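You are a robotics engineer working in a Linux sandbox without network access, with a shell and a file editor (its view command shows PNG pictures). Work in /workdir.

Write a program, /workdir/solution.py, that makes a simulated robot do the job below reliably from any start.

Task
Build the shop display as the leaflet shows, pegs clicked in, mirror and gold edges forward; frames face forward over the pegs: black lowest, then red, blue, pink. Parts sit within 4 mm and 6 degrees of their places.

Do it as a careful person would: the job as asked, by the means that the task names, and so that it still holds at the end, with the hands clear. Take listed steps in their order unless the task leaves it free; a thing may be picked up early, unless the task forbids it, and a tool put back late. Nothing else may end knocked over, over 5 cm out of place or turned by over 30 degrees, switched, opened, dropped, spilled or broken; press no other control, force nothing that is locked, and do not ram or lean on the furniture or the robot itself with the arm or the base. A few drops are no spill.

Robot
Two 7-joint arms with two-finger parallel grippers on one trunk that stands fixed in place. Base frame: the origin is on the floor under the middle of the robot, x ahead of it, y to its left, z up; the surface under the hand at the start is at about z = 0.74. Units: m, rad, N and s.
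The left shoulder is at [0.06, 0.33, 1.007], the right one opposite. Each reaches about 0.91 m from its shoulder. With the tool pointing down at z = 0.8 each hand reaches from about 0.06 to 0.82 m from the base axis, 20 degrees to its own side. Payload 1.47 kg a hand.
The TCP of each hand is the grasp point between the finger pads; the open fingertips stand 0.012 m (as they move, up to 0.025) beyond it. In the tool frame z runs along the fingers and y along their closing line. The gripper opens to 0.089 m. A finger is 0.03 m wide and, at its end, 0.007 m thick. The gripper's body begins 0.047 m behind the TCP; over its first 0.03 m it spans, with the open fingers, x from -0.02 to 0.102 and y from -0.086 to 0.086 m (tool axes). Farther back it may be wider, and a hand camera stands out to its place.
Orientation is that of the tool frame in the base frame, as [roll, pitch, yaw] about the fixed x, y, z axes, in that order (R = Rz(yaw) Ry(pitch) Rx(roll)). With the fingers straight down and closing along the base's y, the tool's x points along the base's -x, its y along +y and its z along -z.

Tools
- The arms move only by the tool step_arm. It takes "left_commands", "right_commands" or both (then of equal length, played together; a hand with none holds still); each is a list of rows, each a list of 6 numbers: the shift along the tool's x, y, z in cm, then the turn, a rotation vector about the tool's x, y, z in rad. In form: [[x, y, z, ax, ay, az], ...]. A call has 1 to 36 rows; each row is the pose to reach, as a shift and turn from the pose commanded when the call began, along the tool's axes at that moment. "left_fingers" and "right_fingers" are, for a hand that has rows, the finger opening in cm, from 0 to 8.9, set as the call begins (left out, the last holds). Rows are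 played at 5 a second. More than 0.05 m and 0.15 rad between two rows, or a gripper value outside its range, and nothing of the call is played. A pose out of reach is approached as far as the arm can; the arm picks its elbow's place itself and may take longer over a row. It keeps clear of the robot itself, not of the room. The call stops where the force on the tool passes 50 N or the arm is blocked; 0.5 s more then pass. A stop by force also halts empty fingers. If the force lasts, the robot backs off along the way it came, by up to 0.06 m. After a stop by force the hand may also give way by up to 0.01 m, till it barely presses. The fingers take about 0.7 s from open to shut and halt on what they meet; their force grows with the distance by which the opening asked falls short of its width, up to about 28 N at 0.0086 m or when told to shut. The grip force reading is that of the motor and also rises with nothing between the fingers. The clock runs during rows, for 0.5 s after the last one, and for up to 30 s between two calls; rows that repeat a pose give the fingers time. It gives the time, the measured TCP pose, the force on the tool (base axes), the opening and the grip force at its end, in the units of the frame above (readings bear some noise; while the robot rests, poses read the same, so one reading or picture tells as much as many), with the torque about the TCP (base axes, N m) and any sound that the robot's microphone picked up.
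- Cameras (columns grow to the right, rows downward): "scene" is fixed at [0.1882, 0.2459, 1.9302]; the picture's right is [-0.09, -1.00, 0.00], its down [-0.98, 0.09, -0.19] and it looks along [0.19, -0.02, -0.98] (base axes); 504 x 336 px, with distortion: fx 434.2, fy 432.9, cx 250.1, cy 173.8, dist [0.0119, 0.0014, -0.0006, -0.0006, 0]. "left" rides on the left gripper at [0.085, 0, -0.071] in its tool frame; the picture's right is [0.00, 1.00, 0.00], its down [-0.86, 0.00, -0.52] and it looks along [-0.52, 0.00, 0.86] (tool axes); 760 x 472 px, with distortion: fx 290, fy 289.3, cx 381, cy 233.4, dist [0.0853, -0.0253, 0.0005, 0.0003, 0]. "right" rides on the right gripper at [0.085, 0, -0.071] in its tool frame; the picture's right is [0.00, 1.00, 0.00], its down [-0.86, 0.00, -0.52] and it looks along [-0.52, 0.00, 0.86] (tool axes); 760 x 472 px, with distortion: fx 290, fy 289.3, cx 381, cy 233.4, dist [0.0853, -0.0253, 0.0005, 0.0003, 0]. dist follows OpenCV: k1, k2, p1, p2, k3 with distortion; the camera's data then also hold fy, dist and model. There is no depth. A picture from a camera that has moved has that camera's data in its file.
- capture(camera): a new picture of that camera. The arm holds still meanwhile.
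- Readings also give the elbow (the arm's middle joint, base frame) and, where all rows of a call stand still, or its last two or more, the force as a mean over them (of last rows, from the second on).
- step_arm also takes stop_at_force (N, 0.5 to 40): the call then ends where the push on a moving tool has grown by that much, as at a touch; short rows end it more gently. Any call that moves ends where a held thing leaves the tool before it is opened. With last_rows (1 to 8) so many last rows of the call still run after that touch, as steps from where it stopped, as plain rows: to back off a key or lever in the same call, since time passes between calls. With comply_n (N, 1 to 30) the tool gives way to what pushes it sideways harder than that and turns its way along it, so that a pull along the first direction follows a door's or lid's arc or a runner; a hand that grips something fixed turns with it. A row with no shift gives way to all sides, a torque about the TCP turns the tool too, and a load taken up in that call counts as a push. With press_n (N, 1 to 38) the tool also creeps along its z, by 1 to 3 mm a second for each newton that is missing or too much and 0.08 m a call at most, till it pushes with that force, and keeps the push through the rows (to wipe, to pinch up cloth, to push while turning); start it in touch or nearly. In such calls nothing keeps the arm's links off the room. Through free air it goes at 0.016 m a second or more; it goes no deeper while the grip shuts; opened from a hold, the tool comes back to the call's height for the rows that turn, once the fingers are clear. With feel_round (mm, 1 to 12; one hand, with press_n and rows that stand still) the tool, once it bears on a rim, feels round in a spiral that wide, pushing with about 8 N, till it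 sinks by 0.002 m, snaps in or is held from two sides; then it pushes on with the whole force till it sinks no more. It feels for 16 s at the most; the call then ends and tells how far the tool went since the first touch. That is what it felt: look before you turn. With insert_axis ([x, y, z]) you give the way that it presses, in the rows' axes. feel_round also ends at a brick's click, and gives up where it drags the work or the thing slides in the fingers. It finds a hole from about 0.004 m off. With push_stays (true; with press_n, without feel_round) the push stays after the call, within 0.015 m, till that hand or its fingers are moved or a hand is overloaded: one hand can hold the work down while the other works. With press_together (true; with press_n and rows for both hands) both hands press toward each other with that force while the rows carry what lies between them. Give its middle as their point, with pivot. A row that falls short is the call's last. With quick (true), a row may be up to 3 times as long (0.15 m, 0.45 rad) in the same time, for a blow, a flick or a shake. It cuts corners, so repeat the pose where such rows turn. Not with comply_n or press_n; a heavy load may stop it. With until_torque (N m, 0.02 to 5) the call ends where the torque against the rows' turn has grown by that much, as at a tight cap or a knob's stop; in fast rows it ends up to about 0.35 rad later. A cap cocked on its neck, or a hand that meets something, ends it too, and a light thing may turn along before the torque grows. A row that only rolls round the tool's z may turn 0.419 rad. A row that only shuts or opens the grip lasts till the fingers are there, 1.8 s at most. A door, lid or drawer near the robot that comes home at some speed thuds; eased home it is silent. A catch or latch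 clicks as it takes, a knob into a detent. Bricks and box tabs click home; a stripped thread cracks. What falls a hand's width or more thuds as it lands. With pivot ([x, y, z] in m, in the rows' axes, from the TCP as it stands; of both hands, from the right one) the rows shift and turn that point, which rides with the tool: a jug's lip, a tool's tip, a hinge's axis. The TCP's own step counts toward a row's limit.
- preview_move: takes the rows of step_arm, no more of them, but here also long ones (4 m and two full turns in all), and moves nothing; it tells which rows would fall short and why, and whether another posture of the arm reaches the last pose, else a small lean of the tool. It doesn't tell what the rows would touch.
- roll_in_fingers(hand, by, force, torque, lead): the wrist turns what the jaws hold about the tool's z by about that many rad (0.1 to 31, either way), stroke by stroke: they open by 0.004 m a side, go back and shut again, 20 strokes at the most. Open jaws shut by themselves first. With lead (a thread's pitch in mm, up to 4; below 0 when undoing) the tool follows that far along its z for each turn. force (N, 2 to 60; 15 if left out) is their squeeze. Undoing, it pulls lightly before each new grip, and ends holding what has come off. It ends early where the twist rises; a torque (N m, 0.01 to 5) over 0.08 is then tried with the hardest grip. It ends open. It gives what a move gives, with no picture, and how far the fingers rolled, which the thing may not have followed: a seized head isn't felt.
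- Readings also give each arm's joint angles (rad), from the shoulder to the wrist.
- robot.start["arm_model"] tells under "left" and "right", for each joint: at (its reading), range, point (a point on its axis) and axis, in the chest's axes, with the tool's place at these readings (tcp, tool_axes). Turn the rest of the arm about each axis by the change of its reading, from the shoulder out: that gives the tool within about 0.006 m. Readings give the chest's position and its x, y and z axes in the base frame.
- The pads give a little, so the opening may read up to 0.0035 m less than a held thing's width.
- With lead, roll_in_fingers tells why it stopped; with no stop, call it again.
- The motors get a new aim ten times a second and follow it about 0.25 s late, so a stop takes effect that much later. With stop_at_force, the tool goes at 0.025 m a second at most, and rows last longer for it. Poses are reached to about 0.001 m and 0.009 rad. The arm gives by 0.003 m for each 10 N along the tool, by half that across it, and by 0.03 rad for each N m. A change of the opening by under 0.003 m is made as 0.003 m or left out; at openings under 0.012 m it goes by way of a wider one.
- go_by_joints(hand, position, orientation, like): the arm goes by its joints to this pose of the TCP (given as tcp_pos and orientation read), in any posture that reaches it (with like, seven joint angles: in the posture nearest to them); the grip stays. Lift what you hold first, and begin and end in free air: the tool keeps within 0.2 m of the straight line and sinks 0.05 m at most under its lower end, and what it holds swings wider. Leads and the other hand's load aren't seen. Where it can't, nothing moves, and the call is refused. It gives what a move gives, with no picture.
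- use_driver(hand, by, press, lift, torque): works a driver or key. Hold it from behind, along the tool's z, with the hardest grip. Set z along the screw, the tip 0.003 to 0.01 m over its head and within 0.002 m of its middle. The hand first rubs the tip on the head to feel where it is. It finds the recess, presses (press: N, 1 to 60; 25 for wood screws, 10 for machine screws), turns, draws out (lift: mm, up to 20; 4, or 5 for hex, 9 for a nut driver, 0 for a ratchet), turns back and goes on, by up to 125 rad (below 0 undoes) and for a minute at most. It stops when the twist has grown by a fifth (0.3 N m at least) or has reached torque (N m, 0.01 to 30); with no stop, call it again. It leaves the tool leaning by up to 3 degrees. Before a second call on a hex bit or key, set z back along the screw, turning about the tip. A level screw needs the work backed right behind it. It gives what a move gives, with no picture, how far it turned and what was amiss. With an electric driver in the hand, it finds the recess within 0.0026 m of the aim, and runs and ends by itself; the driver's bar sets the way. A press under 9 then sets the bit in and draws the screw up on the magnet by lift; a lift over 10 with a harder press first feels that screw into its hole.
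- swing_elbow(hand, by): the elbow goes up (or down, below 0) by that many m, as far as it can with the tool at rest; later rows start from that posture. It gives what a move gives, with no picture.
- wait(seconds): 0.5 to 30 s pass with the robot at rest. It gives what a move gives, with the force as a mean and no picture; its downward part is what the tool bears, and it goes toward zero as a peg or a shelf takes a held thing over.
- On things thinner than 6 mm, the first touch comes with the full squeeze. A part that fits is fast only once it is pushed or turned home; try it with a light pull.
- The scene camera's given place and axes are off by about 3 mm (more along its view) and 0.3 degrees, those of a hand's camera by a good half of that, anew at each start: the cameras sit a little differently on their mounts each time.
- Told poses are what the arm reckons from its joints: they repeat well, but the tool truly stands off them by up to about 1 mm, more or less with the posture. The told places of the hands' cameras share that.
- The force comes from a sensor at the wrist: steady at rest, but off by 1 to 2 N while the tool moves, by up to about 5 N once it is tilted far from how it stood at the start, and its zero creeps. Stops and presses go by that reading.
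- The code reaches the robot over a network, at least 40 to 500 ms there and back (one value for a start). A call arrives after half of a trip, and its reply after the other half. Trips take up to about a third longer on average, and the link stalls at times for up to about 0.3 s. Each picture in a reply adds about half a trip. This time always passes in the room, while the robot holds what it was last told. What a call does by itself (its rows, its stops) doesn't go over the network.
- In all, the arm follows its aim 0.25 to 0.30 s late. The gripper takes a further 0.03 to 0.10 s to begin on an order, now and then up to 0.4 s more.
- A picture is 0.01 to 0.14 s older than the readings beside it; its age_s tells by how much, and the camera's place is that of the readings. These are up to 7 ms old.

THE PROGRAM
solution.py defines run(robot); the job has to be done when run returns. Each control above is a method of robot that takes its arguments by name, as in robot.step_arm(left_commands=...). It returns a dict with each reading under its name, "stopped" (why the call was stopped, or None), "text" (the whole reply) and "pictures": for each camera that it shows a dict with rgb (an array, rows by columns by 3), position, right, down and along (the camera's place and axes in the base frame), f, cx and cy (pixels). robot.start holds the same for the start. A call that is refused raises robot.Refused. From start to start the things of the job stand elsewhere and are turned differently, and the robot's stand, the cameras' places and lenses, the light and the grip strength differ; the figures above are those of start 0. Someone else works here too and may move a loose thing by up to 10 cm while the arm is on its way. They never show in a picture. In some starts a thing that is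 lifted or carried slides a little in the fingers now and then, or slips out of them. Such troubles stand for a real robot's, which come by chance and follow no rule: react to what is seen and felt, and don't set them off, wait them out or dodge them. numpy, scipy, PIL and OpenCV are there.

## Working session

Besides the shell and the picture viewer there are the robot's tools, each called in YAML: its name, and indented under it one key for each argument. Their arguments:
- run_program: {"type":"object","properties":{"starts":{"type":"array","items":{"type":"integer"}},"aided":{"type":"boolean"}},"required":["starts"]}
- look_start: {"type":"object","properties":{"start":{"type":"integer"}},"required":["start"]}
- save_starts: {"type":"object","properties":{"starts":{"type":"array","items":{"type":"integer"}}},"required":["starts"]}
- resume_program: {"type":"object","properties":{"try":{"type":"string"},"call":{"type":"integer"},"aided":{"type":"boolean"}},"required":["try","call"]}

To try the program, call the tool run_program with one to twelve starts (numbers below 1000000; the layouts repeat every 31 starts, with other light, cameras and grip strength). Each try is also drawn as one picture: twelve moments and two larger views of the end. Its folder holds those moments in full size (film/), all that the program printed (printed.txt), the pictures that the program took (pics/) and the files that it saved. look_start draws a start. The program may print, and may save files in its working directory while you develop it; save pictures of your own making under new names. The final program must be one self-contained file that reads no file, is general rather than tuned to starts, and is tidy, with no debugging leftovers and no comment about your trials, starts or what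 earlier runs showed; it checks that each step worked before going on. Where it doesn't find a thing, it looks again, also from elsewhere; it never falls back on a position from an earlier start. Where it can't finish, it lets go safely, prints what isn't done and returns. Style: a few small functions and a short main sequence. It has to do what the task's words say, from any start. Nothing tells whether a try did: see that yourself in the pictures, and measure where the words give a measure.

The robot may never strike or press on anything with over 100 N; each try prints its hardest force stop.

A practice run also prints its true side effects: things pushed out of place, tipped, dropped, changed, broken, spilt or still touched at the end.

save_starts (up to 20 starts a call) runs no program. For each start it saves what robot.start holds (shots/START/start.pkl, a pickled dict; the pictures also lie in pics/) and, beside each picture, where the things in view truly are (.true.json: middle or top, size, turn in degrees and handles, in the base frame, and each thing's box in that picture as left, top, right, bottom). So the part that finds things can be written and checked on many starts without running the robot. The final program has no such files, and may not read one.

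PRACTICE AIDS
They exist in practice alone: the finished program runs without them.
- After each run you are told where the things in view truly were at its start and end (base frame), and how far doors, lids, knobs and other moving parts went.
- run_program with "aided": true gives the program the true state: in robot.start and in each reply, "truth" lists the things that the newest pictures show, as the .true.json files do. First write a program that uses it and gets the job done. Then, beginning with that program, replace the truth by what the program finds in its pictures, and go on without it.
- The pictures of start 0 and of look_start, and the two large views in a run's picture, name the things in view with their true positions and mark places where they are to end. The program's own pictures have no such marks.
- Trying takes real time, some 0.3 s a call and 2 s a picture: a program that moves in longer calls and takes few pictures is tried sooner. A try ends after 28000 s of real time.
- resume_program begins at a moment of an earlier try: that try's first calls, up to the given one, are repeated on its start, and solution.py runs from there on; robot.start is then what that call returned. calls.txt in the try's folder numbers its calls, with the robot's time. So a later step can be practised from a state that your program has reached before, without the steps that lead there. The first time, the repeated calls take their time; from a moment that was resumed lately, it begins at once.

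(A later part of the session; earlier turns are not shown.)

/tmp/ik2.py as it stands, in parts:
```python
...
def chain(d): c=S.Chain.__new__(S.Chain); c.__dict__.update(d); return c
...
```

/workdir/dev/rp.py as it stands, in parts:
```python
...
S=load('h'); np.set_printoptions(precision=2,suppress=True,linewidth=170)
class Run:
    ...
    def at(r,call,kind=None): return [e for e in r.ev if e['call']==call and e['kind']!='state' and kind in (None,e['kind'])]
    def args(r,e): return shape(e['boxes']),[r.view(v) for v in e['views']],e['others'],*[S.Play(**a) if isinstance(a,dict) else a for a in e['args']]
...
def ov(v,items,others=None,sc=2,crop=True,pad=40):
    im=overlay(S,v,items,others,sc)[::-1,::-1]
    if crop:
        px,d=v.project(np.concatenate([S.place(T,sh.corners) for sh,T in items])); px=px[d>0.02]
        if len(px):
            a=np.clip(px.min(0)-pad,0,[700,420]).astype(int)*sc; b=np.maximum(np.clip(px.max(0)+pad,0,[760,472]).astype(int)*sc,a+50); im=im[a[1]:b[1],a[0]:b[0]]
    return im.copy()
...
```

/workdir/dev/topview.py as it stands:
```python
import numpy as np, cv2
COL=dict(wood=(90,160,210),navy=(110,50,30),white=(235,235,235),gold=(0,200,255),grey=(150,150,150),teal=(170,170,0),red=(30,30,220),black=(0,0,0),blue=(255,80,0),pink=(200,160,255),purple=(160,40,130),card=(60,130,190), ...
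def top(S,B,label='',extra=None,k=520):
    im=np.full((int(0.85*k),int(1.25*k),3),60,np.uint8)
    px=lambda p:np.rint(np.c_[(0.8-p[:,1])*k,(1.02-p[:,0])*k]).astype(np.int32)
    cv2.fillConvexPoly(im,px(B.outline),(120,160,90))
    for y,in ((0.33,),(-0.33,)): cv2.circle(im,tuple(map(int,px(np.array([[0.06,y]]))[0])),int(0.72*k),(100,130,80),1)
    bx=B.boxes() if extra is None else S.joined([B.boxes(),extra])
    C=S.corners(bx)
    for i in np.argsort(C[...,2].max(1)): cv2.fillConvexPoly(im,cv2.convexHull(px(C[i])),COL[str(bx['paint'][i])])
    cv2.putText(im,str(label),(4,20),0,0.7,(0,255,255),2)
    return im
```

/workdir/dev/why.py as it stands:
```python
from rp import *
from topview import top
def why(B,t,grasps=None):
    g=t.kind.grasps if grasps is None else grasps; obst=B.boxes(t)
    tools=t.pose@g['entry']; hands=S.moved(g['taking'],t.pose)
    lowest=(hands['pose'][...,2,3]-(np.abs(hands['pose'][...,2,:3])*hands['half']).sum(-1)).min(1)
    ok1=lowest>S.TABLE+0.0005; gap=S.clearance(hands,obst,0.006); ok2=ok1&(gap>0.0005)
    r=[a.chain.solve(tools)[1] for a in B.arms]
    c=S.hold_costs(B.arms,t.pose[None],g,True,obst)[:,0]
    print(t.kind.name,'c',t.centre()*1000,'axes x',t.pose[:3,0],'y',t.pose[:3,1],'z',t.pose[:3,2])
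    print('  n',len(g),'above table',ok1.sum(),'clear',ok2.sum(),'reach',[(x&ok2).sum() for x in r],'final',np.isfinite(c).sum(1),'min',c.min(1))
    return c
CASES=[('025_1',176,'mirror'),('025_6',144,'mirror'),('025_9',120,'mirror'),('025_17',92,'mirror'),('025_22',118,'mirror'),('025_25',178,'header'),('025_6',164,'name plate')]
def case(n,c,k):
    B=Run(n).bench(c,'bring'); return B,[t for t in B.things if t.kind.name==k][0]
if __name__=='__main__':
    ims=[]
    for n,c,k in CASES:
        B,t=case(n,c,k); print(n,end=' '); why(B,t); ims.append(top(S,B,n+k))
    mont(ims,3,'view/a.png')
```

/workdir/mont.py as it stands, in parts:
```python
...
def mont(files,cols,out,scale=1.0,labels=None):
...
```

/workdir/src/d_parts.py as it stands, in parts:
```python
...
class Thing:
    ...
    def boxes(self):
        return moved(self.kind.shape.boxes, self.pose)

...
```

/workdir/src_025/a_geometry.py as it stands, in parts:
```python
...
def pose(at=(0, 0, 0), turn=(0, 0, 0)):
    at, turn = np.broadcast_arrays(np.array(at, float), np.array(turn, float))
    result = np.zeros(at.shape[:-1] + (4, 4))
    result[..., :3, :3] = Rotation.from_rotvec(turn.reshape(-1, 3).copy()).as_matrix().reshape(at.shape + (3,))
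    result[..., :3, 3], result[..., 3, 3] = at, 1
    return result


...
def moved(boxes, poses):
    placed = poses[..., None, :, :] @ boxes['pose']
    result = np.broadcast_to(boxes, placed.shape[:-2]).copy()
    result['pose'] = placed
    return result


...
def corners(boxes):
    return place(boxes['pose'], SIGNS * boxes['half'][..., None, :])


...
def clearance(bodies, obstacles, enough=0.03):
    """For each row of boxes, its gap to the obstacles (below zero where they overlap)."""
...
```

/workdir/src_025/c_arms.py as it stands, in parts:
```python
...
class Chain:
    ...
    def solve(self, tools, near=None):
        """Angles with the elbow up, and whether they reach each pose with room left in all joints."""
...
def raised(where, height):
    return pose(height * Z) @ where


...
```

```bash
cd /workdir && export OMP_NUM_THREADS=1 && for x in "12 132 146" "12 163 184" "19 125 146" "21 115 119" "23 125 133"; do set -- $x; echo "== $1"; awk -v a=$2 -v b=$3 '{c=substr($2,2)+0} c>=a && c<=b' runs/026_start$1/log.txt | grep -E "take_hold|refit|  = +[(0-9]|TROUBLE|stop_at" | sed -E 's/ +/ /g; s/cpu.*//' | cut -c1-170; done
```

```text
== 12
 319 #132 refit share 0.55 of 99 moved (-0.3 -0.0 -0.1) (-0.0 0.0 -0.1) 
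 319 #132 = (609 304 740) yaw -97.6 tilt 0.0 | est-true (-0.1 0.8 -0.1) yaw -98.0 tilt 0
 319 #132 = (533 314 782) yaw -97.6 tilt 0.0 
 319 #132 refit share 0.79 of 60 moved (-0.9 -1.6 -1.7) (-0.1 0.1 -0.3) 
 319 #132 = 1 (532 312 783) yaw -97.7 tilt 0.4 | est-true (-1.1 -0.7 1.3) yaw -98.0 tilt 0
 319 #132 take_hold peg@(413 122 746) right grasp at(0 0 -6) z(0.00 -1.00 0.00) x(0.00 0.00 1.00) w13
 332 #135 refit share 0.00 of 139 moved (0.0 0.0 0.0) (0.0 -0.0 -0.0) 
 332 #135 = (404 116 746) yaw 124.9 tilt 90.0 | est-true (7.7 181.2 0.3) yaw 154.0 tilt 90
 332 #135 TROUBLE the peg is not where it was
 343 #139 refit share 0.00 of 418 moved (0.0 0.0 0.0) (0.0 -0.0 -0.0) 
 343 #139 refit share 0.62 of 349 moved (3.1 -64.3 1.8) (12.8 -28.4 -32.9) 
 343 #139 = 0.72 (427 50 745) yaw -122.6 tilt 89.9 | est-true (13.6 114.5 -0.5) yaw 154.0 tilt 90
 358 #143 refit share 0.76 of 378 moved (0.1 0.2 1.6) (-1.6 -0.4 -1.3) 
 358 #143 refit share 0.75 of 382 moved (-0.1 0.1 0.4) (-0.1 -0.1 -0.3) 
 358 #143 = 0.75 (427 50 747) yaw -124.2 tilt 90.1 | est-true (13.7 114.8 0.7) yaw 154.0 tilt 90
 358 #143 take_hold peg@(405 -58 746) right grasp at(0 0 -6) z(0.00 -1.00 0.00) x(0.00 -0.00 -1.00) w13
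 368 #145 refit share 0.74 of 214 moved (-0.5 -0.8 -0.0) (-0.0 -0.0 -65.1) 
 368 #145 = (414 -63 746) yaw -114.5 tilt 90.0 | est-true (-0.6 0.0 0.2) yaw 154.0 tilt 90
 368 #145 TROUBLE the peg is not where it was
 368 #145 take_hold peg@(404 -59 746) right grasp at(0 0 -6) z(0.00 -1.00 0.00) x(0.00 0.00 1.00) w13
== 12
 416 #163 refit share 0.69 of 378 moved (-0.2 -0.4 -1.9) (-14.0 6.8 -5.9) 
 416 #163 refit share 0.68 of 329 moved (-0.4 -0.3 0.3) (0.1 -0.2 1.4) 
 416 #163 = 0.68 (424 -136 747) yaw 113.2 tilt 89.7 | est-true (-0.6 -0.7 -0.4) yaw 115.0 tilt 90
 416 #163 take_hold peg@(433 -132 747) right grasp at(0 0 -6) z(0.00 -1.00 0.00) x(0.00 0.00 1.00) w13
 423 #165 refit share 0.61 of 115 moved (0.3 0.7 -0.0) (0.1 -0.2 1.5) 
 423 #165 = (424 -135 746) yaw 114.7 tilt 89.5 | est-true (-0.3 -0.0 -0.5) yaw 115.0 tilt 90
 426 #166 step r n=12 stop_at_force=6 -> (418.5 -138.4 765.2) F(0.0 -0.1 0.0) M(0.01 0.00 -0.01) w25.1 stopped in row 12 (right hand): the force on the tool changed by as
 426 #167 refit share 0.29 of 68 moved (-0.0 -0.6 -0.0) (0.0 -0.0 -3.6) 
 426 #167 = (424 -135 746) yaw 114.7 tilt 89.5 | est-true (-0.3 -0.0 -0.5) yaw 115.0 tilt 90
 429 #169 TROUBLE the peg is not where it was
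 439 #173 refit share 0.72 of 458 moved (-0.3 0.1 0.9) (-4.6 3.3 0.1) 
 439 #173 refit share 0.72 of 458 moved (-0.3 0.1 0.9) (-4.6 3.3 0.1) 
 439 #173 = 0.72 (424 -135 748) yaw 114.9 tilt 94.5 | est-true (-0.6 0.0 0.3) yaw 115.0 tilt 90
 454 #177 refit share 0.73 of 304 moved (0.4 -0.2 -1.0) (4.2 -6.1 -0.1) 
 454 #177 refit share 0.72 of 333 moved (-0.2 -0.0 0.0) (0.1 -0.3 0.8) 
 454 #177 = 0.72 (424 -136 746) yaw 115.5 tilt 89.7 | est-true (-0.4 -0.2 -0.7) yaw 115.0 tilt 90
 454 #177 take_hold peg@(434 -131 746) right grasp at(0 0 -6) z(0.00 -1.00 0.00) x(0.00 0.00 1.00) w13
 462 #179 refit share 0.59 of 116 moved (0.2 0.5 -0.0) (0.1 -0.2 0.6) 
 462 #179 = (424 -135 746) yaw 116.1 tilt 89.5 | est-true (-0.2 0.3 -0.7) yaw 115.0 tilt 90
 465 #180 step r n=11 stop_at_force=6 -> (418.9 -137.9 766.0) F(0.0 0.1 -0.2) w25.1 
 465 #181 refit share 0.35 of 92 moved (0.3 3.2 -0.0) (118.9 -135.0 0.2) 
 465 #181 = (440 -119 746) yaw -33.4 tilt 90.4 | est-true (0.1 3.5 -0.7) yaw 115.0 tilt 90
 468 #183 TROUBLE the peg is not where it was
== 19
 357 #125 refit share 0.66 of 265 moved (0.5 -0.5 3.5) (-61.8 164.0 -15.2) 
 357 #125 refit share 0.67 of 262 moved (0.1 -0.1 -0.1) (-0.0 0.1 -1.1) 
 357 #125 = 0.67 (472 -156 761) yaw -180.0 tilt 179.9 | est-true (-1.0 0.2 -0.7) yaw 92.0 tilt 180
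 357 #125 take_hold peg@(503 -181 746) right grasp at(0 0 11) z(0.00 -1.00 0.00) x(0.00 0.00 1.00) w13
 368 #127 refit share 0.72 of 160 moved (-0.4 -1.5 -0.0) (0.0 -0.2 5.2) 
 368 #127 = (495 -190 746) yaw 132.0 tilt 89.8 | est-true (29.8 -26.7 -4.7) yaw 92.0 tilt 180
 368 #127 refit share 0.69 of 120 moved (-0.5 -0.7 0.0) (0.5 0.0 -4.6) 
 368 #127 = (472 -157 761) yaw 180.0 tilt 179.5 | est-true (-1.5 -0.5 -0.6) yaw 92.0 tilt 180
 368 #127 refit share 0.65 of 208 moved (-0.7 -0.9 -0.0) (-0.0 0.0 0.3) 
 368 #127 = (502 -281 739) yaw -74.8 tilt 0.0 | est-true (-0.2 -0.8 -0.2) yaw -75.0 tilt 0
 368 #127 refit share 0.54 of 302 moved (-0.4 0.2 0.1) (0.0 -0.1 -0.1) 
 368 #127 = (561 -234 740) yaw 98.7 tilt 0.1 | est-true (-2.0 1.3 -0.0) yaw 99.0 tilt 0
 373 #128 step r n=15 stop_at_force=6 -> (503.4 -182.2 764.8) F(0.4 0.0 -0.1) w29.2 
 373 #129 refit share 0.38 of 132 moved (4.0 2.2 0.0) (-112.7 140.4 -0.0) 
 373 #129 = (515 -175 746) yaw -54.4 tilt 90.2 | est-true (33.7 -24.6 -4.7) yaw 92.0 tilt 180
 377 #131 TROUBLE the peg is not where it was
 389 #135 refit share 0.60 of 458 moved (-2.4 -0.5 0.1) (8.2 6.7 -15.0) 
 389 #135 refit share 0.60 of 458 moved (-2.4 -0.5 0.1) (8.2 6.7 -15.0) 
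 389 #135 = 0.74 (495 -188 746) yaw 129.4 tilt 90.1 | est-true (30.0 -25.8 -4.9) yaw 92.0 tilt 180
 406 #139 refit share 0.67 of 347 moved (0.5 -0.6 0.3) (6.5 -2.2 2.7) 
 406 #139 refit share 0.66 of 408 moved (-0.3 -0.4 0.1) (0.2 -0.2 1.5) 
 406 #139 = 0.66 (496 -190 746) yaw 133.4 tilt 89.7 | est-true (30.2 -26.9 -4.6) yaw 92.0 tilt 180
 406 #139 take_hold peg@(503 -183 746) right grasp at(0 0 11) z(0.00 -1.00 0.00) x(0.00 -0.00 -1.00) w13
 416 #141 refit share 0.74 of 161 moved (0.1 0.2 -0.0) (-0.3 0.2 -2.8) 
 416 #141 = (495 -189 746) yaw 130.6 tilt 90.1 | est-true (30.3 -26.7 -4.6) yaw 92.0 tilt 180
 416 #141 refit share 0.65 of 125 moved (0.9 0.7 -0.0) (-0.1 -0.1 -2.7) 
 416 #141 = (472 -156 761) yaw -180.0 tilt 179.5 | est-true (-0.6 0.2 -0.7) yaw 92.0 tilt 180
 416 #141 refit share 0.48 of 338 moved (0.5 1.0 0.1) (-0.0 -0.0 -0.6) 
 416 #141 = (503 -279 740) yaw -75.4 tilt 0.0 | est-true (0.3 0.2 -0.1) yaw -75.0 tilt 0
 416 #141 refit share 0.47 of 271 moved (0.5 -1.2 -0.1) (0.0 -0.0 -0.1) 
 416 #141 = (562 -236 740) yaw 98.6 tilt 0.1 | est-true (-1.5 0.1 -0.1) yaw 99.0 tilt 0
 420 #142 step r n=13 stop_at_force=6 -> (503.8 -182.1 765.4) F(0.1 0.1 0.2) w29.2 
 420 #143 refit share 0.00 of 110 moved (0.0 0.0 0.0) (-0.0 0.0 -0.0) 
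 420 #143 = (495 -189 746) yaw 130.6 tilt 90.1 | est-true (30.3 -26.7 -4.6) yaw 92.0 tilt 180
 424 #145 TROUBLE the peg is not where it was
== 21
 264 #115 refit share 0.55 of 102 moved (-0.1 -0.1 -0.3) (-0.0 -0.0 -0.1) 
 264 #115 = (464 148 740) yaw -90.4 tilt 0.0 | est-true (1.4 -1.9 -0.3) yaw -90.0 tilt 0
 264 #115 = (387 149 782) yaw -90.4 tilt 0.0 
 264 #115 refit share 0.76 of 86 moved (-0.3 0.1 0.6) (0.2 -0.1 -0.1) 
 264 #115 = 1 (387 149 782) yaw -90.5 tilt 0.5 | est-true (0.7 -1.1 0.3) yaw -90.0 tilt 0
 264 #115 take_hold peg@(294 -146 746) left grasp at(0 0 -6) z(0.00 -1.00 0.00) x(0.00 -0.00 -1.00) w13
 279 #118 refit share 0.69 of 155 moved (0.9 0.2 -0.0) (-0.0 -0.1 -87.8) 
 279 #118 = (287 -140 746) yaw 56.5 tilt 89.9 | est-true (-0.7 0.9 0.3) yaw -39.0 tilt 90
 279 #118 TROUBLE the peg is not where it was
 279 #118 take_hold peg@(295 -146 746) left grasp at(0 0 -6) z(0.00 -1.00 0.00) x(0.00 0.00 1.00) w13
== 23
 310 #125 refit share 0.53 of 102 moved (0.6 -0.1 -0.5) (0.0 0.0 0.1) 
 310 #125 = (612 175 739) yaw 88.8 tilt 0.0 | est-true (0.2 -0.1 -0.5) yaw 89.0 tilt 0
 310 #125 = (689 173 781) yaw 88.7 tilt 0.0 
 310 #125 refit share 0.63 of 84 moved (-0.1 -0.1 -0.7) (0.1 -0.1 -0.1) 
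 310 #125 = 1 (689 173 781) yaw 88.7 tilt 0.3 | est-true (0.2 0.4 -1.6) yaw 89.0 tilt 0
 310 #125 take_hold peg@(302 -104 746) left grasp at(0 0 11) z(0.00 -1.00 0.00) x(0.00 0.00 1.00) w13
 323 #128 refit share 0.66 of 132 moved (0.1 -0.2 -0.0) (0.0 0.3 -0.5) 
 323 #128 = (313 -104 746) yaw -88.4 tilt 89.7 | est-true (1.3 0.2 0.3) yaw -178.0 tilt 90
 327 #129 step l n=11 stop_at_force=6 -> (302.2 -103.6 765.8) F(0.1 -0.2 0.0) w29.2 
 327 #130 refit share 0.37 of 129 moved (-3.0 -0.7 -0.0) (21.1 -178.6 0.0) 
 327 #130 = (289 -107 746) yaw 101.9 tilt 90.4 | est-true (-1.7 -0.5 0.2) yaw -178.0 tilt 90
 330 #132 TROUBLE the peg is not where it was
```

```bash
cd /workdir && cat src/b_vision.py
```

```text
# ---------------------------------------------------------------- seeing

ANY = (-9, -9, 369, 369)
PAINTS = {  # Ranges of hue (degrees), saturation and brightness: from, wholly from, wholly to, to.
    'table': [((125, 140, 158, 167), (0.15, 0.27, 0.6, 0.7), (0.15, 0.25, 2, 2))],
    'teal': [((161, 170, 190, 198), (0.2, 0.33, 2, 2), (0.06, 0.14, 2, 2)),
             ((152, 160, 190, 198), (0.56, 0.68, 2, 2), (0.06, 0.14, 2, 2))],
    'navy': [((180, 200, 242, 255), (0.1, 0.2, 2, 2), (0.02, 0.08, 0.68, 0.8))],
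    'blue': [((175, 212, 245, 258), (0.28, 0.45, 2, 2), (0.12, 0.22, 2, 2))],
    'red': [((-16, -8, 12, 26), (0.25, 0.52, 2, 2), (0.15, 0.28, 2, 2))],
    'pink': [((-40, -25, 8, 25), (0.06, 0.17, 0.42, 0.55), (0.36, 0.52, 2, 2))],
    'gold': [((36, 42, 65, 95), (0.28, 0.45, 2, 2), (0.14, 0.26, 2, 2)),
             ((28, 34, 65, 95), (0.58, 0.7, 2, 2), (0.14, 0.26, 2, 2)),
             ((28, 36, 105, 122), (0.5, 0.62, 2, 2), (0.05, 0.1, 0.33, 0.45))],
    'wood': [((18, 25, 41, 48), (0.2, 0.3, 0.8, 2), (0.12, 0.3, 2, 2))],
    'card': [((18, 25, 56, 66), (0.25, 0.36, 2, 2), (0.12, 0.24, 2, 2))],
    'purple': [((250, 265, 300, 315), (0.25, 0.4, 2, 2), (0.06, 0.14, 2, 2))],
    'white': [(ANY, (-1, -1, 0.17, 0.27), (0.5, 0.72, 2, 2))],
    'grey': [(ANY, (-1, -1, 0.16, 0.28), (-1, -1, 0.7, 0.85))],
    'black': [(ANY, (-1, -1, 0.36, 0.52), (-1, -1, 0.17, 0.42))],
    'shade': [(ANY, (-1, -1, 2, 2), (-1, -1, 0.35, 0.7))],
    'glass': [(ANY, (-1, -1, 2, 2), (-1, -1, 0.5, 0.7))]}


class View:
    """A picture freed of its distortion, with the pose of its camera and the robot's boxes at that time."""

    def __init__(self, picture, camera, robot_boxes, gain):
        self.camera, self.robot_boxes, self.gain, self.known = camera, robot_boxes, gain, {}
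        self.focal, self.middle = np.array([picture['f'], picture['fy']]), np.array([picture['cx'], picture['cy']]) - 0.5
        self.lens = np.r_[np.c_[np.diag(self.focal), self.middle], [Z]]
        whole = np.dstack([picture['rgb'], np.full(picture['rgb'].shape[:2], 255)]).astype(np.uint8)
        flat = cv2.undistort(whole, self.lens, np.array(picture['dist'], float))
        self.rgb, self.valid = cv2.GaussianBlur(flat[..., :3], (0, 0), 0.5), (flat[..., 3] == 255).astype(np.uint8)
        self.hsv = cv2.cvtColor(self.rgb, cv2.COLOR_RGB2HSV_FULL)

    def project(self, points):
        local = (points - self.camera[:3, 3]) @ self.camera[:3, :3]
        return local[..., :2] / np.maximum(local[..., 2:], 0.005) * self.focal + self.middle, local[..., 2]

    def rays(self, pixels):
        return np.c_[(pixels - self.middle) / self.focal, np.ones(len(pixels))] @ self.camera[:3, :3].T

    def likeness(self, paint):
        """How much each pixel looks like this paint, from 0 to 255."""
        if paint not in self.known:
            level, ramp, layers = np.arange(256) / 256, (0, 255, 255, 0), []
            for hue, saturation, brightness in PAINTS[paint]:
                table = np.dstack([np.interp((level * 360 - hue[0]) % 360 + hue[0] + 1e-6, hue, ramp),
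                                   np.interp(level, saturation, ramp), np.interp(level * self.gain, brightness, ramp)])
                h, s, v = cv2.split(cv2.LUT(self.hsv, table.astype(np.uint8)))
                layers.append(np.minimum(np.minimum(h, s), v))
            self.known[paint] = np.max(layers, 0) * self.valid
        return self.known[paint]

    def cover(self, boxes, shown=True):
        """The pixels of these boxes, or of those that are to be shown as far as higher ones leave them in sight."""
        mask, points = np.zeros_like(self.valid), corners(boxes)
        (pixels, depths), shown = self.project(points), np.broadcast_to(shown, len(boxes))
        for k in np.argsort(points[..., 2].max(1)):
            if depths[k].max() > 0.005:
                cv2.fillConvexPoly(mask, cv2.convexHull(np.rint(pixels[k]).astype(np.int32)), int(shown[k]))
        return grown(mask, 2)

    def shadows(self, others):
        """The pixels that may be dark without showing a thin black thing: wide dark patches and the walls of other things."""
        rows, columns = np.mgrid[2:self.valid.shape[0]:4, 2:self.valid.shape[1]:4]
        boxes = others[(others['paint'] != 'white') & (others['half'].max(1) > 0.04)]
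        far, _, normals = cast(self.camera[:3, 3], self.rays(np.c_[columns.ravel(), rows.ravel()]), joined([TOP, boxes]))
        walls = cv2.resize(np.uint8(255 * (np.isfinite(far) & (normals[:, 2] < 0.5))).reshape(rows.shape), self.valid.shape[::-1])
        return np.maximum(grown(walls, 2), grown(255 - grown(255 - self.likeness('black'), 9), 9))

    def evidence(self, paints, others):
        """Likeness to each paint, without the pixels that the robot and other things account for."""
        told = np.maximum(self.cover(self.robot_boxes) * 255, self.shadows(others) if 'black' in paints else 0)
        for paint in set(others['paint']):
            shown = others['paint'] == paint
            told = np.maximum(told, (self.cover(others, shown) if paint == 'wood' else self.cover(others[shown])) * self.likeness(paint))
        return np.array([cv2.subtract(self.likeness(paint), grown(told, 1)) for paint in paints])


def grown(image, pixels):
    return cv2.dilate(image, np.ones((2 * pixels + 1,) * 2, np.uint8))


def sample(image, pixels):
    return cv2.remap(image, pixels.astype('f4'), None, cv2.INTER_LINEAR) if len(pixels) else np.zeros(pixels.shape[:2])


@dataclass
class Play:
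    """How far a thing may be off: within a plane (shift, turn) and out of it (lift, tilt)."""
    shift: float
    turn: float
    lift: float = 1 * MM
    tilt: float = 0.004
    normal: np.ndarray = field(default_factory=Z.copy)

    def spread(self):
        along, zero = np.outer(self.normal, self.normal), np.zeros((3, 3))
        across = np.eye(3) - along
        return np.block([[self.shift * across + self.lift * along, zero], [zero, self.turn * along + self.tilt * across]])


def nudged(poses, pivot, steps):
    centre = place(poses, pivot)
    return pose(centre + steps[..., :3], steps[..., 3:]) @ pose(-centre) @ poses


class Search:
    """Finds poses that put a shape's paints inside its edges, and not outside them."""

    def __init__(self, shape, views, others):
        edges = shape.edges[shape.edges['paint'] != 'glass'][:200]
        paints, self.paint = np.unique(edges['paint'], return_inverse=True)
        self.shape, self.views = shape, views
        self.points = np.stack([edges['at'] + edges['in'], edges['at'] + edges['out'] * max(2.5 * MM, shape.size / 40)], 1)
        self.sharp = [view.evidence(paints, others) for view in views]
        self.soft = [np.array([cv2.blur(layer, (5, 5)) for layer in layers]) for layers in self.sharp]

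    def score(self, poses, images, count):
        points = self.points[:count].reshape(-1, 3)
        points, total = np.c_[points, np.ones(len(points))].T.astype('f4'), 0
        weights = np.tile(np.float32([1, -0.7]), points.shape[1] // 2)
        for view, layers in zip(self.views, images):
            rows = (view.lens @ inverse(view.camera)[:3] @ poses).astype('f4').swapaxes(0, 1)
            u, v, depth = rows @ points
            depth = np.maximum(depth, 0.005)
            v = np.clip(v / depth, 0, layers.shape[1] - 1) + np.repeat(self.paint[:count], 2).astype('f4') * layers.shape[1]
            total = total + cv2.remap(np.concatenate(layers), u / depth, v, cv2.INTER_NEAREST) @ weights
        return total

    def guesses(self, resting, inside):
        """Poses like the resting ones, turned anyhow, with a point of the shape on a pixel of its paint."""
        main, count = np.bincount(self.paint).argmax(), 24000 // len(self.views)
        found = [resting[:1]]
        for view, layers in zip(self.views, self.sharp):
            pixels = np.argwhere(layers[main] > 100)[:, ::-1]
            if len(pixels):
                poses = pose(turn=np.outer(RANDOM.uniform(0, 2 * math.pi, count), Z)) @ RANDOM.choice(resting, count)
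                own = place(poses, RANDOM.choice(self.points[self.paint == main, :1], count))[:, 0]
                rays, eye = view.rays(RANDOM.choice(pixels, count)), view.camera[:3, 3]
                poses[:, :3, 3] += eye + rays * ((own[:, 2] - eye[2]) / np.minimum(rays[:, 2], -0.01))[:, None] - own
                found.append(poses[inside(place(poses, self.shape.centre))])
        return np.concatenate(found)

    def distinct(self, poses, scores, count):
        """The best poses, leaving out those that are nearly the same as a better one."""
        marks, left, picked = place(poses, self.points[:12, 0]), np.argsort(-scores), []
        while len(left) and len(picked) < count:
            picked.append(left[0])
            left = left[length(marks[left] - marks[left[0]]).max(1) > max(5 * MM, self.shape.size / 25)]
        return poses[picked]

    def climb(self, poses, play, keep):
        """The best poses reached from these by ever smaller random steps, best first."""
        poses = poses[np.argsort(-self.score(poses, self.soft, 24))[:2500]]
        poses = self.distinct(poses, self.score(poses, self.soft, 80), keep)
        for stage in range(10):
            steps = RANDOM.normal(size=(len(poses), 24 + 4 * stage, 6)) @ play.spread() * 0.72 ** stage
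            steps *= RANDOM.random(steps.shape[:2])[..., None] * (np.arange(steps.shape[1]) > 0)[:, None]
            tries = nudged(poses[:, None], self.shape.centre, steps)
            scores = self.score(tries.reshape(-1, 4, 4), self.soft if stage < 6 else self.sharp, 80 + 13 * stage)
            scores = scores.reshape(len(poses), -1)
            poses = self.distinct(tries[np.arange(len(poses)), scores.argmax(1)], scores.max(1), max(3, len(poses) * 0.72))
        return poses


class Outline:
    """The edges of a shape that show in a view, and what lies on their two sides."""

    def __init__(self, view, shape, where, others):
        edges = shape.edges[:800]
        pixels, depth = view.project(place(where, edges['at']))
        along, out = (view.project(place(where, edges['at'] + 1e-4 * edges[way]))[0] - pixels for way in ('along', 'out'))
        normals = unit(along[:, ::-1] * (1, -1))
        normals *= np.where((normals * out).sum(1) < 0, -1, 1)[:, None]
        keep = (depth > 0.03) & (length(along) * depth > 0.006)
        keep &= sample(view.valid, pixels[:, None] + normals[:, None] * [[-4], [4]]).min(1) > 0
        others = joined([others, view.robot_boxes])
        spots = view.project(corners(others))[0]
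        near = (spots.max(1) > pixels.min(0) - 2).all(1) & (spots.min(1) < pixels.max(0) + 2).all(1)
        boxes, eye = joined([moved(shape.boxes, where), others[near]]), view.camera[:3, 3]
        keep[keep] = cast(eye, view.rays(pixels[keep]), boxes)[0] > depth[keep] - 0.8 * MM
        pixels, normals, depth = pixels[keep], normals[keep], depth[keep]
        paint, own, upness, hidden = [], [], [], False
        for side in (-1.2, 1.2):
            far, which, normal = cast(eye, view.rays(pixels + side * normals), boxes)
            paint.append(np.where(np.isinf(far), 'table', boxes['paint'][which]))
            own.append(np.isfinite(far) & (which < len(shape.boxes)))
            upness.append(np.where(np.isinf(far), 1, normal[:, 2]))
            hidden = hidden | (~own[-1] & (far < depth - 2 * MM))
        same, step = paint[0] == paint[1], upness[0] - upness[1]
        shows = own[0] & ~hidden & (~same | (np.abs(step) > 0.6))
        self.view, self.at, self.normals = view, edges['at'][keep][shows], normals[shows]
        self.inner, self.outer = paint[0][shows], np.where(own[1], paint[1], '')[shows]
        self.crease = (same * np.sign(step))[shows, None]

    def measure(self, where, reach):
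        """For each edge point: the pixel where the edge is seen, and how clearly."""
        view, offsets = self.view, np.arange(-2 * reach - 3, 2 * reach + 4) / 2
        pixels = view.project(place(where, self.at))[0]
        lines = pixels[:, None] + self.normals[:, None] * offsets[:, None]
        colours = sample(view.rgb, lines).astype(float)
        slope = length(colours[:, 4:-2] - colours[:, 2:-4])
        darkens = np.sign(colours[:, :-6].sum(2) - colours[:, 6:].sum(2))
        fits = np.zeros_like(slope)
        for paint in set(self.inner) | set(self.outer) - {''}:
            like = sample(view.likeness(paint), lines) / 255
            before, after = like[:, :-6], like[:, 6:]
            inner = np.where(self.crease, (darkens == self.crease) * np.minimum(before, after) * 0.6, before - after)
            fits = np.maximum(fits, (self.inner == paint)[:, None] * inner)
            fits = np.maximum(fits, (self.outer == paint)[:, None] * (self.crease == 0) * (after - before))
        offsets = offsets[3:-3]
        best = (np.sqrt(slope) * fits * np.exp(-(offsets / reach) ** 2)).argmax(1)
        centre, each = offsets[best], np.arange(len(best))
        for _ in range(3):
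            weights = slope ** 2 * np.exp(-(offsets - centre[:, None]) ** 2 / 1.5) + 1e-9
            centre = weights @ offsets / weights.sum(1)
        clear = np.minimum(1, 2.5 * fits[each, best]) * np.clip(slope[each, best] / 6 - 0.5, 0, 1)
        return pixels + self.normals * centre[:, None], clear

    def errors(self, where, seen, pivot):
        """How far the seen edges are from the shape's, and how that changes with a small step of the shape."""
        view, points = self.view, place(where, self.at)
        pixels, depth = view.project(points)
        by_shift = np.c_[self.normals * view.focal, -(self.normals * (pixels - view.middle)).sum(1)] / depth[:, None]
        by_shift = by_shift @ view.camera[:3, :3].T
        return ((seen - pixels) * self.normals).sum(1), np.c_[by_shift, np.cross(points - place(where, pivot), by_shift)]


@dataclass
class Fit:
    pose: np.ndarray
    matched: float = 0.0
    expected: int = 0

    @property
    def share(self):
        return self.matched / (self.expected + 4)

    @property
    def worth(self):
        return self.share * self.matched


def fit(shape, views, others, start, play, guess=None, pivot=None):
    """Lays the shape's edges on those in the views, keeping within the play about the guess.

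    Blur moves all edges in or out a little. That swell is found along with the pose, lest it be taken for distance.
    """
    where, guess, swell = start, start if guess is None else guess, 0
    pivot, stiffness = shape.centre if pivot is None else pivot, block_diag(inverse(play.spread() @ play.spread()), 1 / 0.4 ** 2)
    for stage, reach in enumerate((7, 4, 3, 3)):
        if stage % 2 == 0:
            outlines = [o for o in (Outline(view, shape, where, others) for view in views) if len(o.at) > 3]
        if not outlines:
            return Fit(start)
        seen, clear = zip(*(o.measure(where, reach) for o in outlines))
        clear = np.concatenate(clear)
        for scale in np.geomspace(reach * 0.7, reach * 0.3, 4):
            errors, slopes = map(np.concatenate, zip(*(o.errors(where, s, pivot) for o, s in zip(outlines, seen))))
            errors, slopes = errors - swell, np.c_[slopes, np.ones(len(slopes))]
            weights = clear / (1 + (errors / scale) ** 2) ** 2
            weights *= 1.5 * min(1, 60 / (weights.sum() + 1e-9))
            off = np.r_[place(where, pivot) - place(guess, pivot), turn_of(where @ inverse(guess)), swell]
            step = np.linalg.solve(slopes.T * weights @ slopes + stiffness, slopes.T @ (weights * errors) - stiffness @ off)
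            where, swell = nudged(where, pivot, step[:6]), np.clip(swell + step[6], -1, 1)
    return Fit(where, (clear * np.exp(-(errors / 1.5) ** 2)).sum(), len(clear))


def calibrated(mount, views, opening):
    """The camera's true pose on its hand, from where the open fingers show in views taken in the tool frame."""
    shape, play = Shape(fingers(opening)), Play(1.8 * MM, 0.002, 1.8 * MM, 0.002)
    found = Fit(np.eye(4))
    for _ in range(2):
        found = fit(shape, views, gripper(opening)[4:10], found.pose, play, np.eye(4), mount[:3, 3])
    return inverse(found.pose) @ mount if found.share > 0.5 else mount


def best_fit(shape, views, others, starts, play):
    return max((fit(shape, views, others, start, play) for start in starts), key=lambda found: found.worth)


def turned_round(shape, where):
    """The pose that is most easily taken for this one."""
    return where @ turn_about(shape.centre, math.pi * (X if shape is PEG else Z))


def refit(shape, views, others, starts, play, roam):
    """The fit at the first of these poses, unless one within the roaming play of any of them is clearly better."""
    near = fit(shape, views, others, starts[0], play)
    steps = RANDOM.normal(size=(300, len(starts), 6)) @ roam.spread()
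    poses = Search(shape, views, others).climb(nudged(np.array(starts), shape.centre, steps).reshape(-1, 4, 4), roam, 12)
    far = best_fit(shape, views, others, poses[:2], play)
    return far if far.worth > 1.15 * near.worth + 20 * shape.size else near


def find(shape, views, others, resting, play, inside):
    """Looks for a shape wherever its centre is inside, in poses like the resting ones."""
    search = Search(shape, views, others)
    poses = search.climb(search.guesses(resting, inside), replace(play, shift=shape.size / 4, turn=0.6), 48)
    return best_fit(shape, views, others, [*poses[:3], turned_round(shape, poses[0])], play)


def bench_outline(views):
    """The corners of the green top, from where the views show it."""
    xs, ys = np.meshgrid(np.arange(0.1, 1.2, 0.005), np.arange(-0.7, 1.1, 0.005))
    cells = np.dstack([xs, ys, np.full_like(xs, TABLE)])
    green = np.any([sample(view.likeness('table') * (view.hsv[..., 1] > 80), view.project(cells)[0]) > 128 for view in views], 0)
    pieces = cv2.connectedComponents(cv2.erode(green.astype(np.uint8), np.ones((3, 3), np.uint8)))[1]
    largest = np.bincount(pieces[pieces > 0]).argmax()
    return cv2.convexHull(cells[pieces == largest][:, :2].astype('f4'))[:, 0]


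def within(outline, points):
    """How far the points lie inside a convex outline."""
    inward = unit((np.roll(outline, -1, 0) - outline)[:, ::-1] * (-1, 1))
    return (points[..., :2] @ inward.T - (outline * inward).sum(1)).min(-1)
```

```bash
cd /workdir && export OMP_NUM_THREADS=1 && cat > dev/t4.py <<'EOF'
from rp import *
ims=[];labels=[]
for n,calls in (('026_12',(167,181)),('026_19',(129,143)),('026_23',(130,)),('026_21',(118,))):
    r=Run(n)
    for c in calls:
        e=[e for e in r.at(c) if e['kind']=='refit'][0]; sh,vs,others,*a=r.args(e)
        im=ov(vs[0],[(sh,a[0][0])],others,3,True,50); ims.append(cv2.resize(im,(480,400))); labels.append(f'{n} {c}')
mont(ims,3,'view/a.png',labels=labels)
EOF
python dev/t4.py; grep -c "TROUBLE the peg is not where" runs/024_*/log.txt | tr '\n' ' '
```

```text
runs/024_start0/log.txt:0 runs/024_start10/log.txt:2 runs/024_start11/log.txt:1 runs/024_start13/log.txt:1 runs/024_start14/log.txt:1 runs/024_start15/log.txt:0 runs/024_start2/log.txt:1 runs/024_start20/log.txt:0 runs/024_start3/log.txt:0 runs/024_start30/log.txt:0 runs/024_start4/log.txt:2 runs/024_start7/log.txt:2 
```

View /workdir/view/a.png

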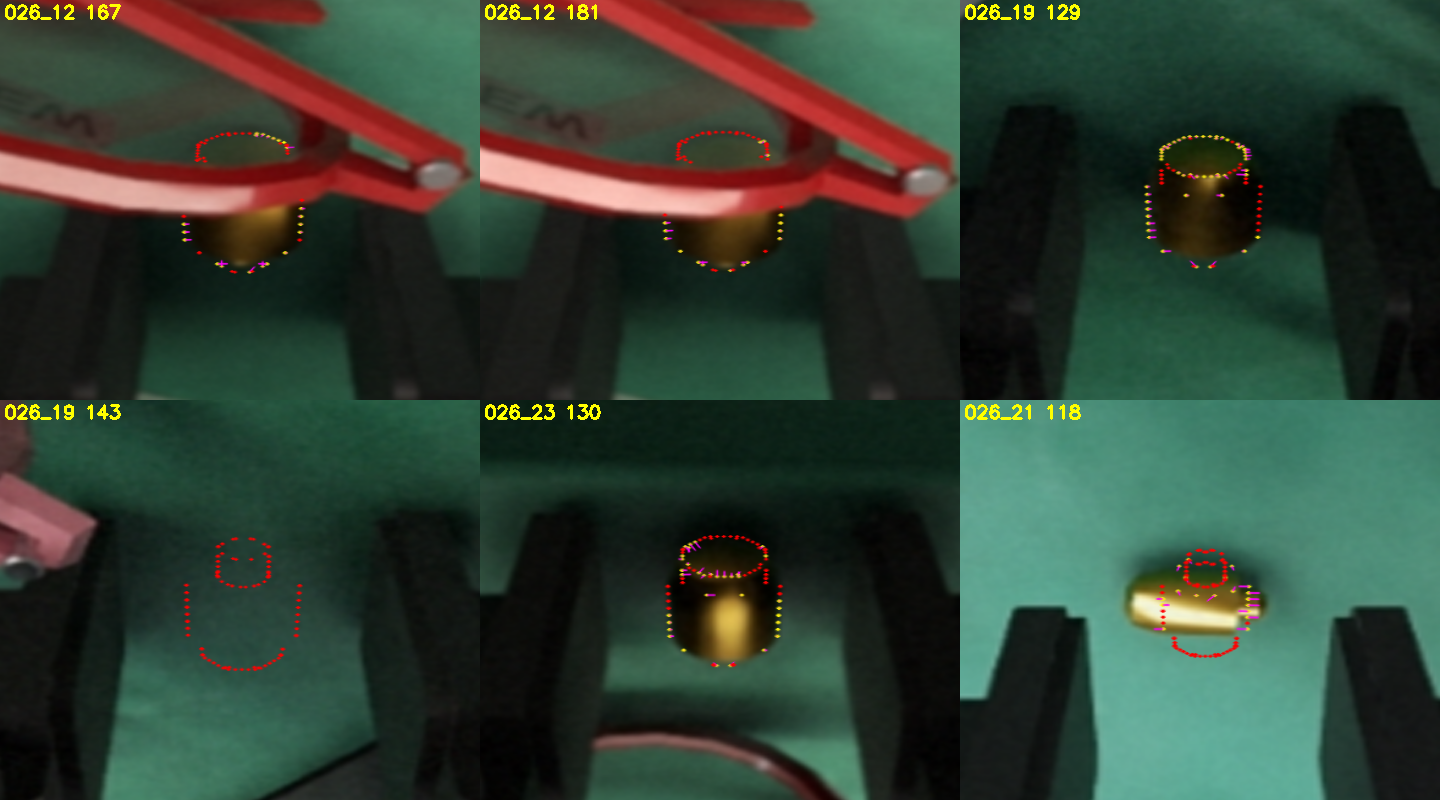

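```bash
cd /workdir && export OMP_NUM_THREADS=1 && cat > dev/t5.py <<'EOF'
from why import *
ims=[]
for n,c,k in [('026_21',211,'mirror'),('026_21',224,'mirror'),('026_24',198,'mirror'),('026_26',246,'black frame'),('026_12',325,'mirror'),('026_23',263,'black frame')]:
    B,t=case(n,c,k); print(n,end=' '); why(B,t); ims.append(top(S,B,n+k))
    if k=='mirror' and n!='026_12':
        g=t.kind.grasps; g=g[g['width']>0.05]
        for x in g[:16:2]:
            T=t.pose@x['entry']; h=S.moved(x['taking'],t.pose)
            if T[2,2]<0: print('   ',T[:3,3]*1000,[(o.kind.name,round(1000*S.clearance(h[None],o.boxes())[0],1)) for o in B.things if o is not t and S.clearance(h[None],o.boxes())[0]<0.005],round(S.corners(h)[...,2].min(),4),[a.chain.solve(np.array([T,S.raised(T,0.05)]))[1] for a in B.arms])
mont(ims,3,'view/a.png')
EOF
python dev/t5.py; awk '{c=substr($2,2)+0} c>=211 && c<=224' runs/026_start21/log.txt | grep -vE "picture|look_at|find share|fit share|park|= *$" | cut -c1-200 | head -30;  grep -h -A3 "best_plan mirror" runs/026_start{6,19,23,26}/log.txt | grep "= plan" | cut -c1-200
```

```text
026_21 mirror c [694.55  98.89 742.1 ] axes x [-0.63 -0.77  0.  ] y [-0.  0. -1.] z [ 0.77 -0.63 -0.  ]
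  n 258 above table 6 clear 6 reach [np.int64(0), np.int64(0)] final [0 0] min [inf inf]
    [741.76  60.26 759.37] [] 0.739 [array([False, False]), array([False, False])]
    [741.76  60.26 761.27] [] 0.7409 [array([False, False]), array([False, False])]
    [741.76  60.26 761.97] [] 0.7416 [array([False, False]), array([False, False])]
    [741.76  60.26 762.67] [] 0.7423 [array([False, False]), array([False, False])]
026_21 mirror c [693.89  97.95 742.05] axes x [-0.63 -0.78  0.  ] y [-0.  0. -1.] z [ 0.78 -0.63 -0.  ]
  n 258 above table 6 clear 6 reach [np.int64(0), np.int64(0)] final [0 0] min [inf inf]
    [741.18  59.42 759.34] [] 0.739 [array([False, False]), array([False, False])]
    [741.18  59.42 761.24] [] 0.7409 [array([False, False]), array([False, False])]
    [741.18  59.42 761.94] [] 0.7416 [array([False, False]), array([False, False])]
    [741.18  59.42 762.64] [] 0.7423 [array([False, False]), array([False, False])]
026_24 mirror c [742.74 179.24 742.16] axes x [-0.95 -0.33 -0.  ] y [ 0. -0. -1.] z [ 0.33 -0.95  0.  ]
  n 258 above table 6 clear 0 reach [np.int64(0), np.int64(0)] final [0 0] min [inf inf]
    [762.64 121.58 759.46] [('peg', np.float64(-5.3))] 0.7391 [array([False, False]), array([False, False])]
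    [762.64 121.58 761.36] [('peg', np.float64(-5.1))] 0.741 [array([False, False]), array([False, False])]
    [762.64 121.58 762.06] [('peg', np.float64(-4.4))] 0.7417 [array([False, False]), array([False, False])]
    [762.64 121.58 762.76] [('peg', np.float64(-3.7))] 0.7424 [array([False, False]), array([False, False])]
026_26 black frame c [760.79 297.01 755.14] axes x [-1.    0.08 -0.  ] y [-0. -0.  1.] z [0.08 1.   0.  ]
  n 152 above table 12 clear 6 reach [np.int64(1), np.int64(0)] final [0 0] min [inf inf]
026_12 mirror c [642.45 322.45 807.34] axes x [-0.09  1.    0.03] y [-0.86 -0.09  0.5 ] z [0.5  0.02 0.87]
  n 258 above table 132 clear 32 reach [np.int64(17), np.int64(0)] final [7 0] min [4.16  inf]
026_23 black frame c [ 670.78 -131.39  762.85] axes x [ 0.39  0.92 -0.  ] y [-0.92  0.39 -0.  ] z [-0.  0.  1.]
  n 152 above table 75 clear 57 reach [np.int64(5), np.int64(33)] final [ 5 31] min [3.22 0.3 ]
   494 #211  measure mirror@(556 64 796) (651 133 745) yaw -129.4 tilt 89.5
   494 #211   =  0.74 (651 134 742) yaw -129.3 tilt 90.0 | est-true (0.5 0.9 0.1) yaw -129.0 tilt 90
   494 #211 bring seat mirror (0 109 124)
   494 #211  best_plan mirror@(695 99 742)
   494 #211   = plan inf  cpu 0.0
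   494 #211  unblock mirror@(695 99 742)
   494 #211   draw_part mirror@(695 99 742)
   494 #211    plan_drawing mirror@(695 99 742)
   494 #211    move left (695 84 820) yaw 90.0 tilt 180.0 0
   502 #212     step l n=29 fingers=0.0 -> (694.8 84.4 819.3) F(0.8 -0.2 0.4) w0.0  q(0.77 1.05 -0.75 1.08 0.67 1.25 1.66)
   505 #213    step l n=9 stop_at_force=3 -> (693.9 84.3 777.8) F(0.8 -0.5 0.4) w0.0 
   507 #214    step l n=8 stop_at_force=3 -> (694.7 83.9 768.4) F(0.9 -0.3 0.7) M(0.04 0.13 -0.01) w0.0 stopped in row 8 (left hand): the force on the tool changed by as much as was asked; the command
   510 #215    step l n=9 press_n=5 -> (693.5 126.3 768.2) F(0.7 -4.1 6.1) w0.0  q(0.76 1.06 -0.74 1.24 0.73 1.10 1.53)
   511 #216    step l n=5  -> (693.4 128.7 815.3) F(0.7 -0.4 0.2) w0.0 
   511 #216 seek mirror@(694 141 742)
   511 #216   move left (669 118 983) yaw 29.5 tilt 162.1
   516 #217    step l n=14  -> (669.4 117.3 982.7) F(0.8 -0.9 -0.1) w0.0  q(1.03 0.63 -0.86 1.42 0.24 1.10 0.75)
   516 #218   move left (703 246 958) yaw 94.2 tilt 161.2
   522 #219    step l n=16  -> (703.8 245.1 959.1) F(1.2 -0.6 -0.1) w0.0  q(0.39 0.81 -0.71 1.04 0.80 1.57 1.40)
   522 #220  search_round mirror@(694 141 742) 0.16
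   522 #220   =  0.74 (650 134 743) yaw -129.2 tilt 90.0 | est-true (-0.2 0.2 1.4) yaw -129.0 tilt 90
   522 #220   move left (694 99 913) yaw 44.1 tilt 172.5
   529 #221    step l n=12  -> (693.7 97.4 912.9) F(1.0 -0.7 -0.1) w0.0  q(0.83 0.80 -0.74 1.26 0.51 1.15 0.87)
   529 #222   move left (596 -31 865) yaw 14.2 tilt 119.2
   534 #223    step l n=14  -> (595.7 -31.2 864.7) F(1.9 -3.0 -1.3) w0.0  q(1.58 1.20 -1.09 1.43 -0.09 1.00 1.44)
   534 #224  measure mirror@(694 141 742) (650 134 743) yaw -129.2 tilt 90.0
   534 #224   =  0.72 (650 133 742) yaw -129.2 tilt 90.0 | est-true (-0.1 -0.0 0.1) yaw -129.0 tilt 90
   534 #224 bring seat mirror (0 109 124)
   534 #224  best_plan mirror@(694 98 742)
   534 #224   = plan inf  cpu 0.0
   447 #182   = plan 0.0 left grasp at(0 0 88) z(0.00 0.00 -1.00) x(1.00 0.00 0.00) w4 cpu 0.1
   504 #202   = plan 1.3 left grasp at(40 0 88) z(0.00 0.00 -1.00) x(-1.00 0.00 -0.00) w4 cpu 0.1
   565 #195   = plan 0.0 left grasp at(0 0 88) z(0.00 0.00 -1.00) x(1.00 0.00 0.00) w4 cpu 0.1
   617 #214   = plan 8.1 left grasp at(72 0 93) z(0.00 0.00 -1.00) x(1.00 0.00 0.00) w4 cpu 0.1
   562 #216   = plan 0.3 left grasp at(0 0 88) z(-0.37 0.00 -0.93) x(0.93 0.00 -0.37) w4 cpu 0.1
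   614 #235   = plan 1.5 left grasp at(40 0 88) z(0.00 0.00 -1.00) x(1.00 0.00 0.00) w4 cpu 0.1
   457 #186   = plan 0.0 left grasp at(0 0 88) z(0.00 0.00 -1.00) x(1.00 0.00 0.00) w4 cpu 0.2
   503 #204   = plan 6.4 right grasp at(72 0 70) z(-0.93 0.00 0.37) x(0.37 0.00 0.93) w4 cpu 0.1
```

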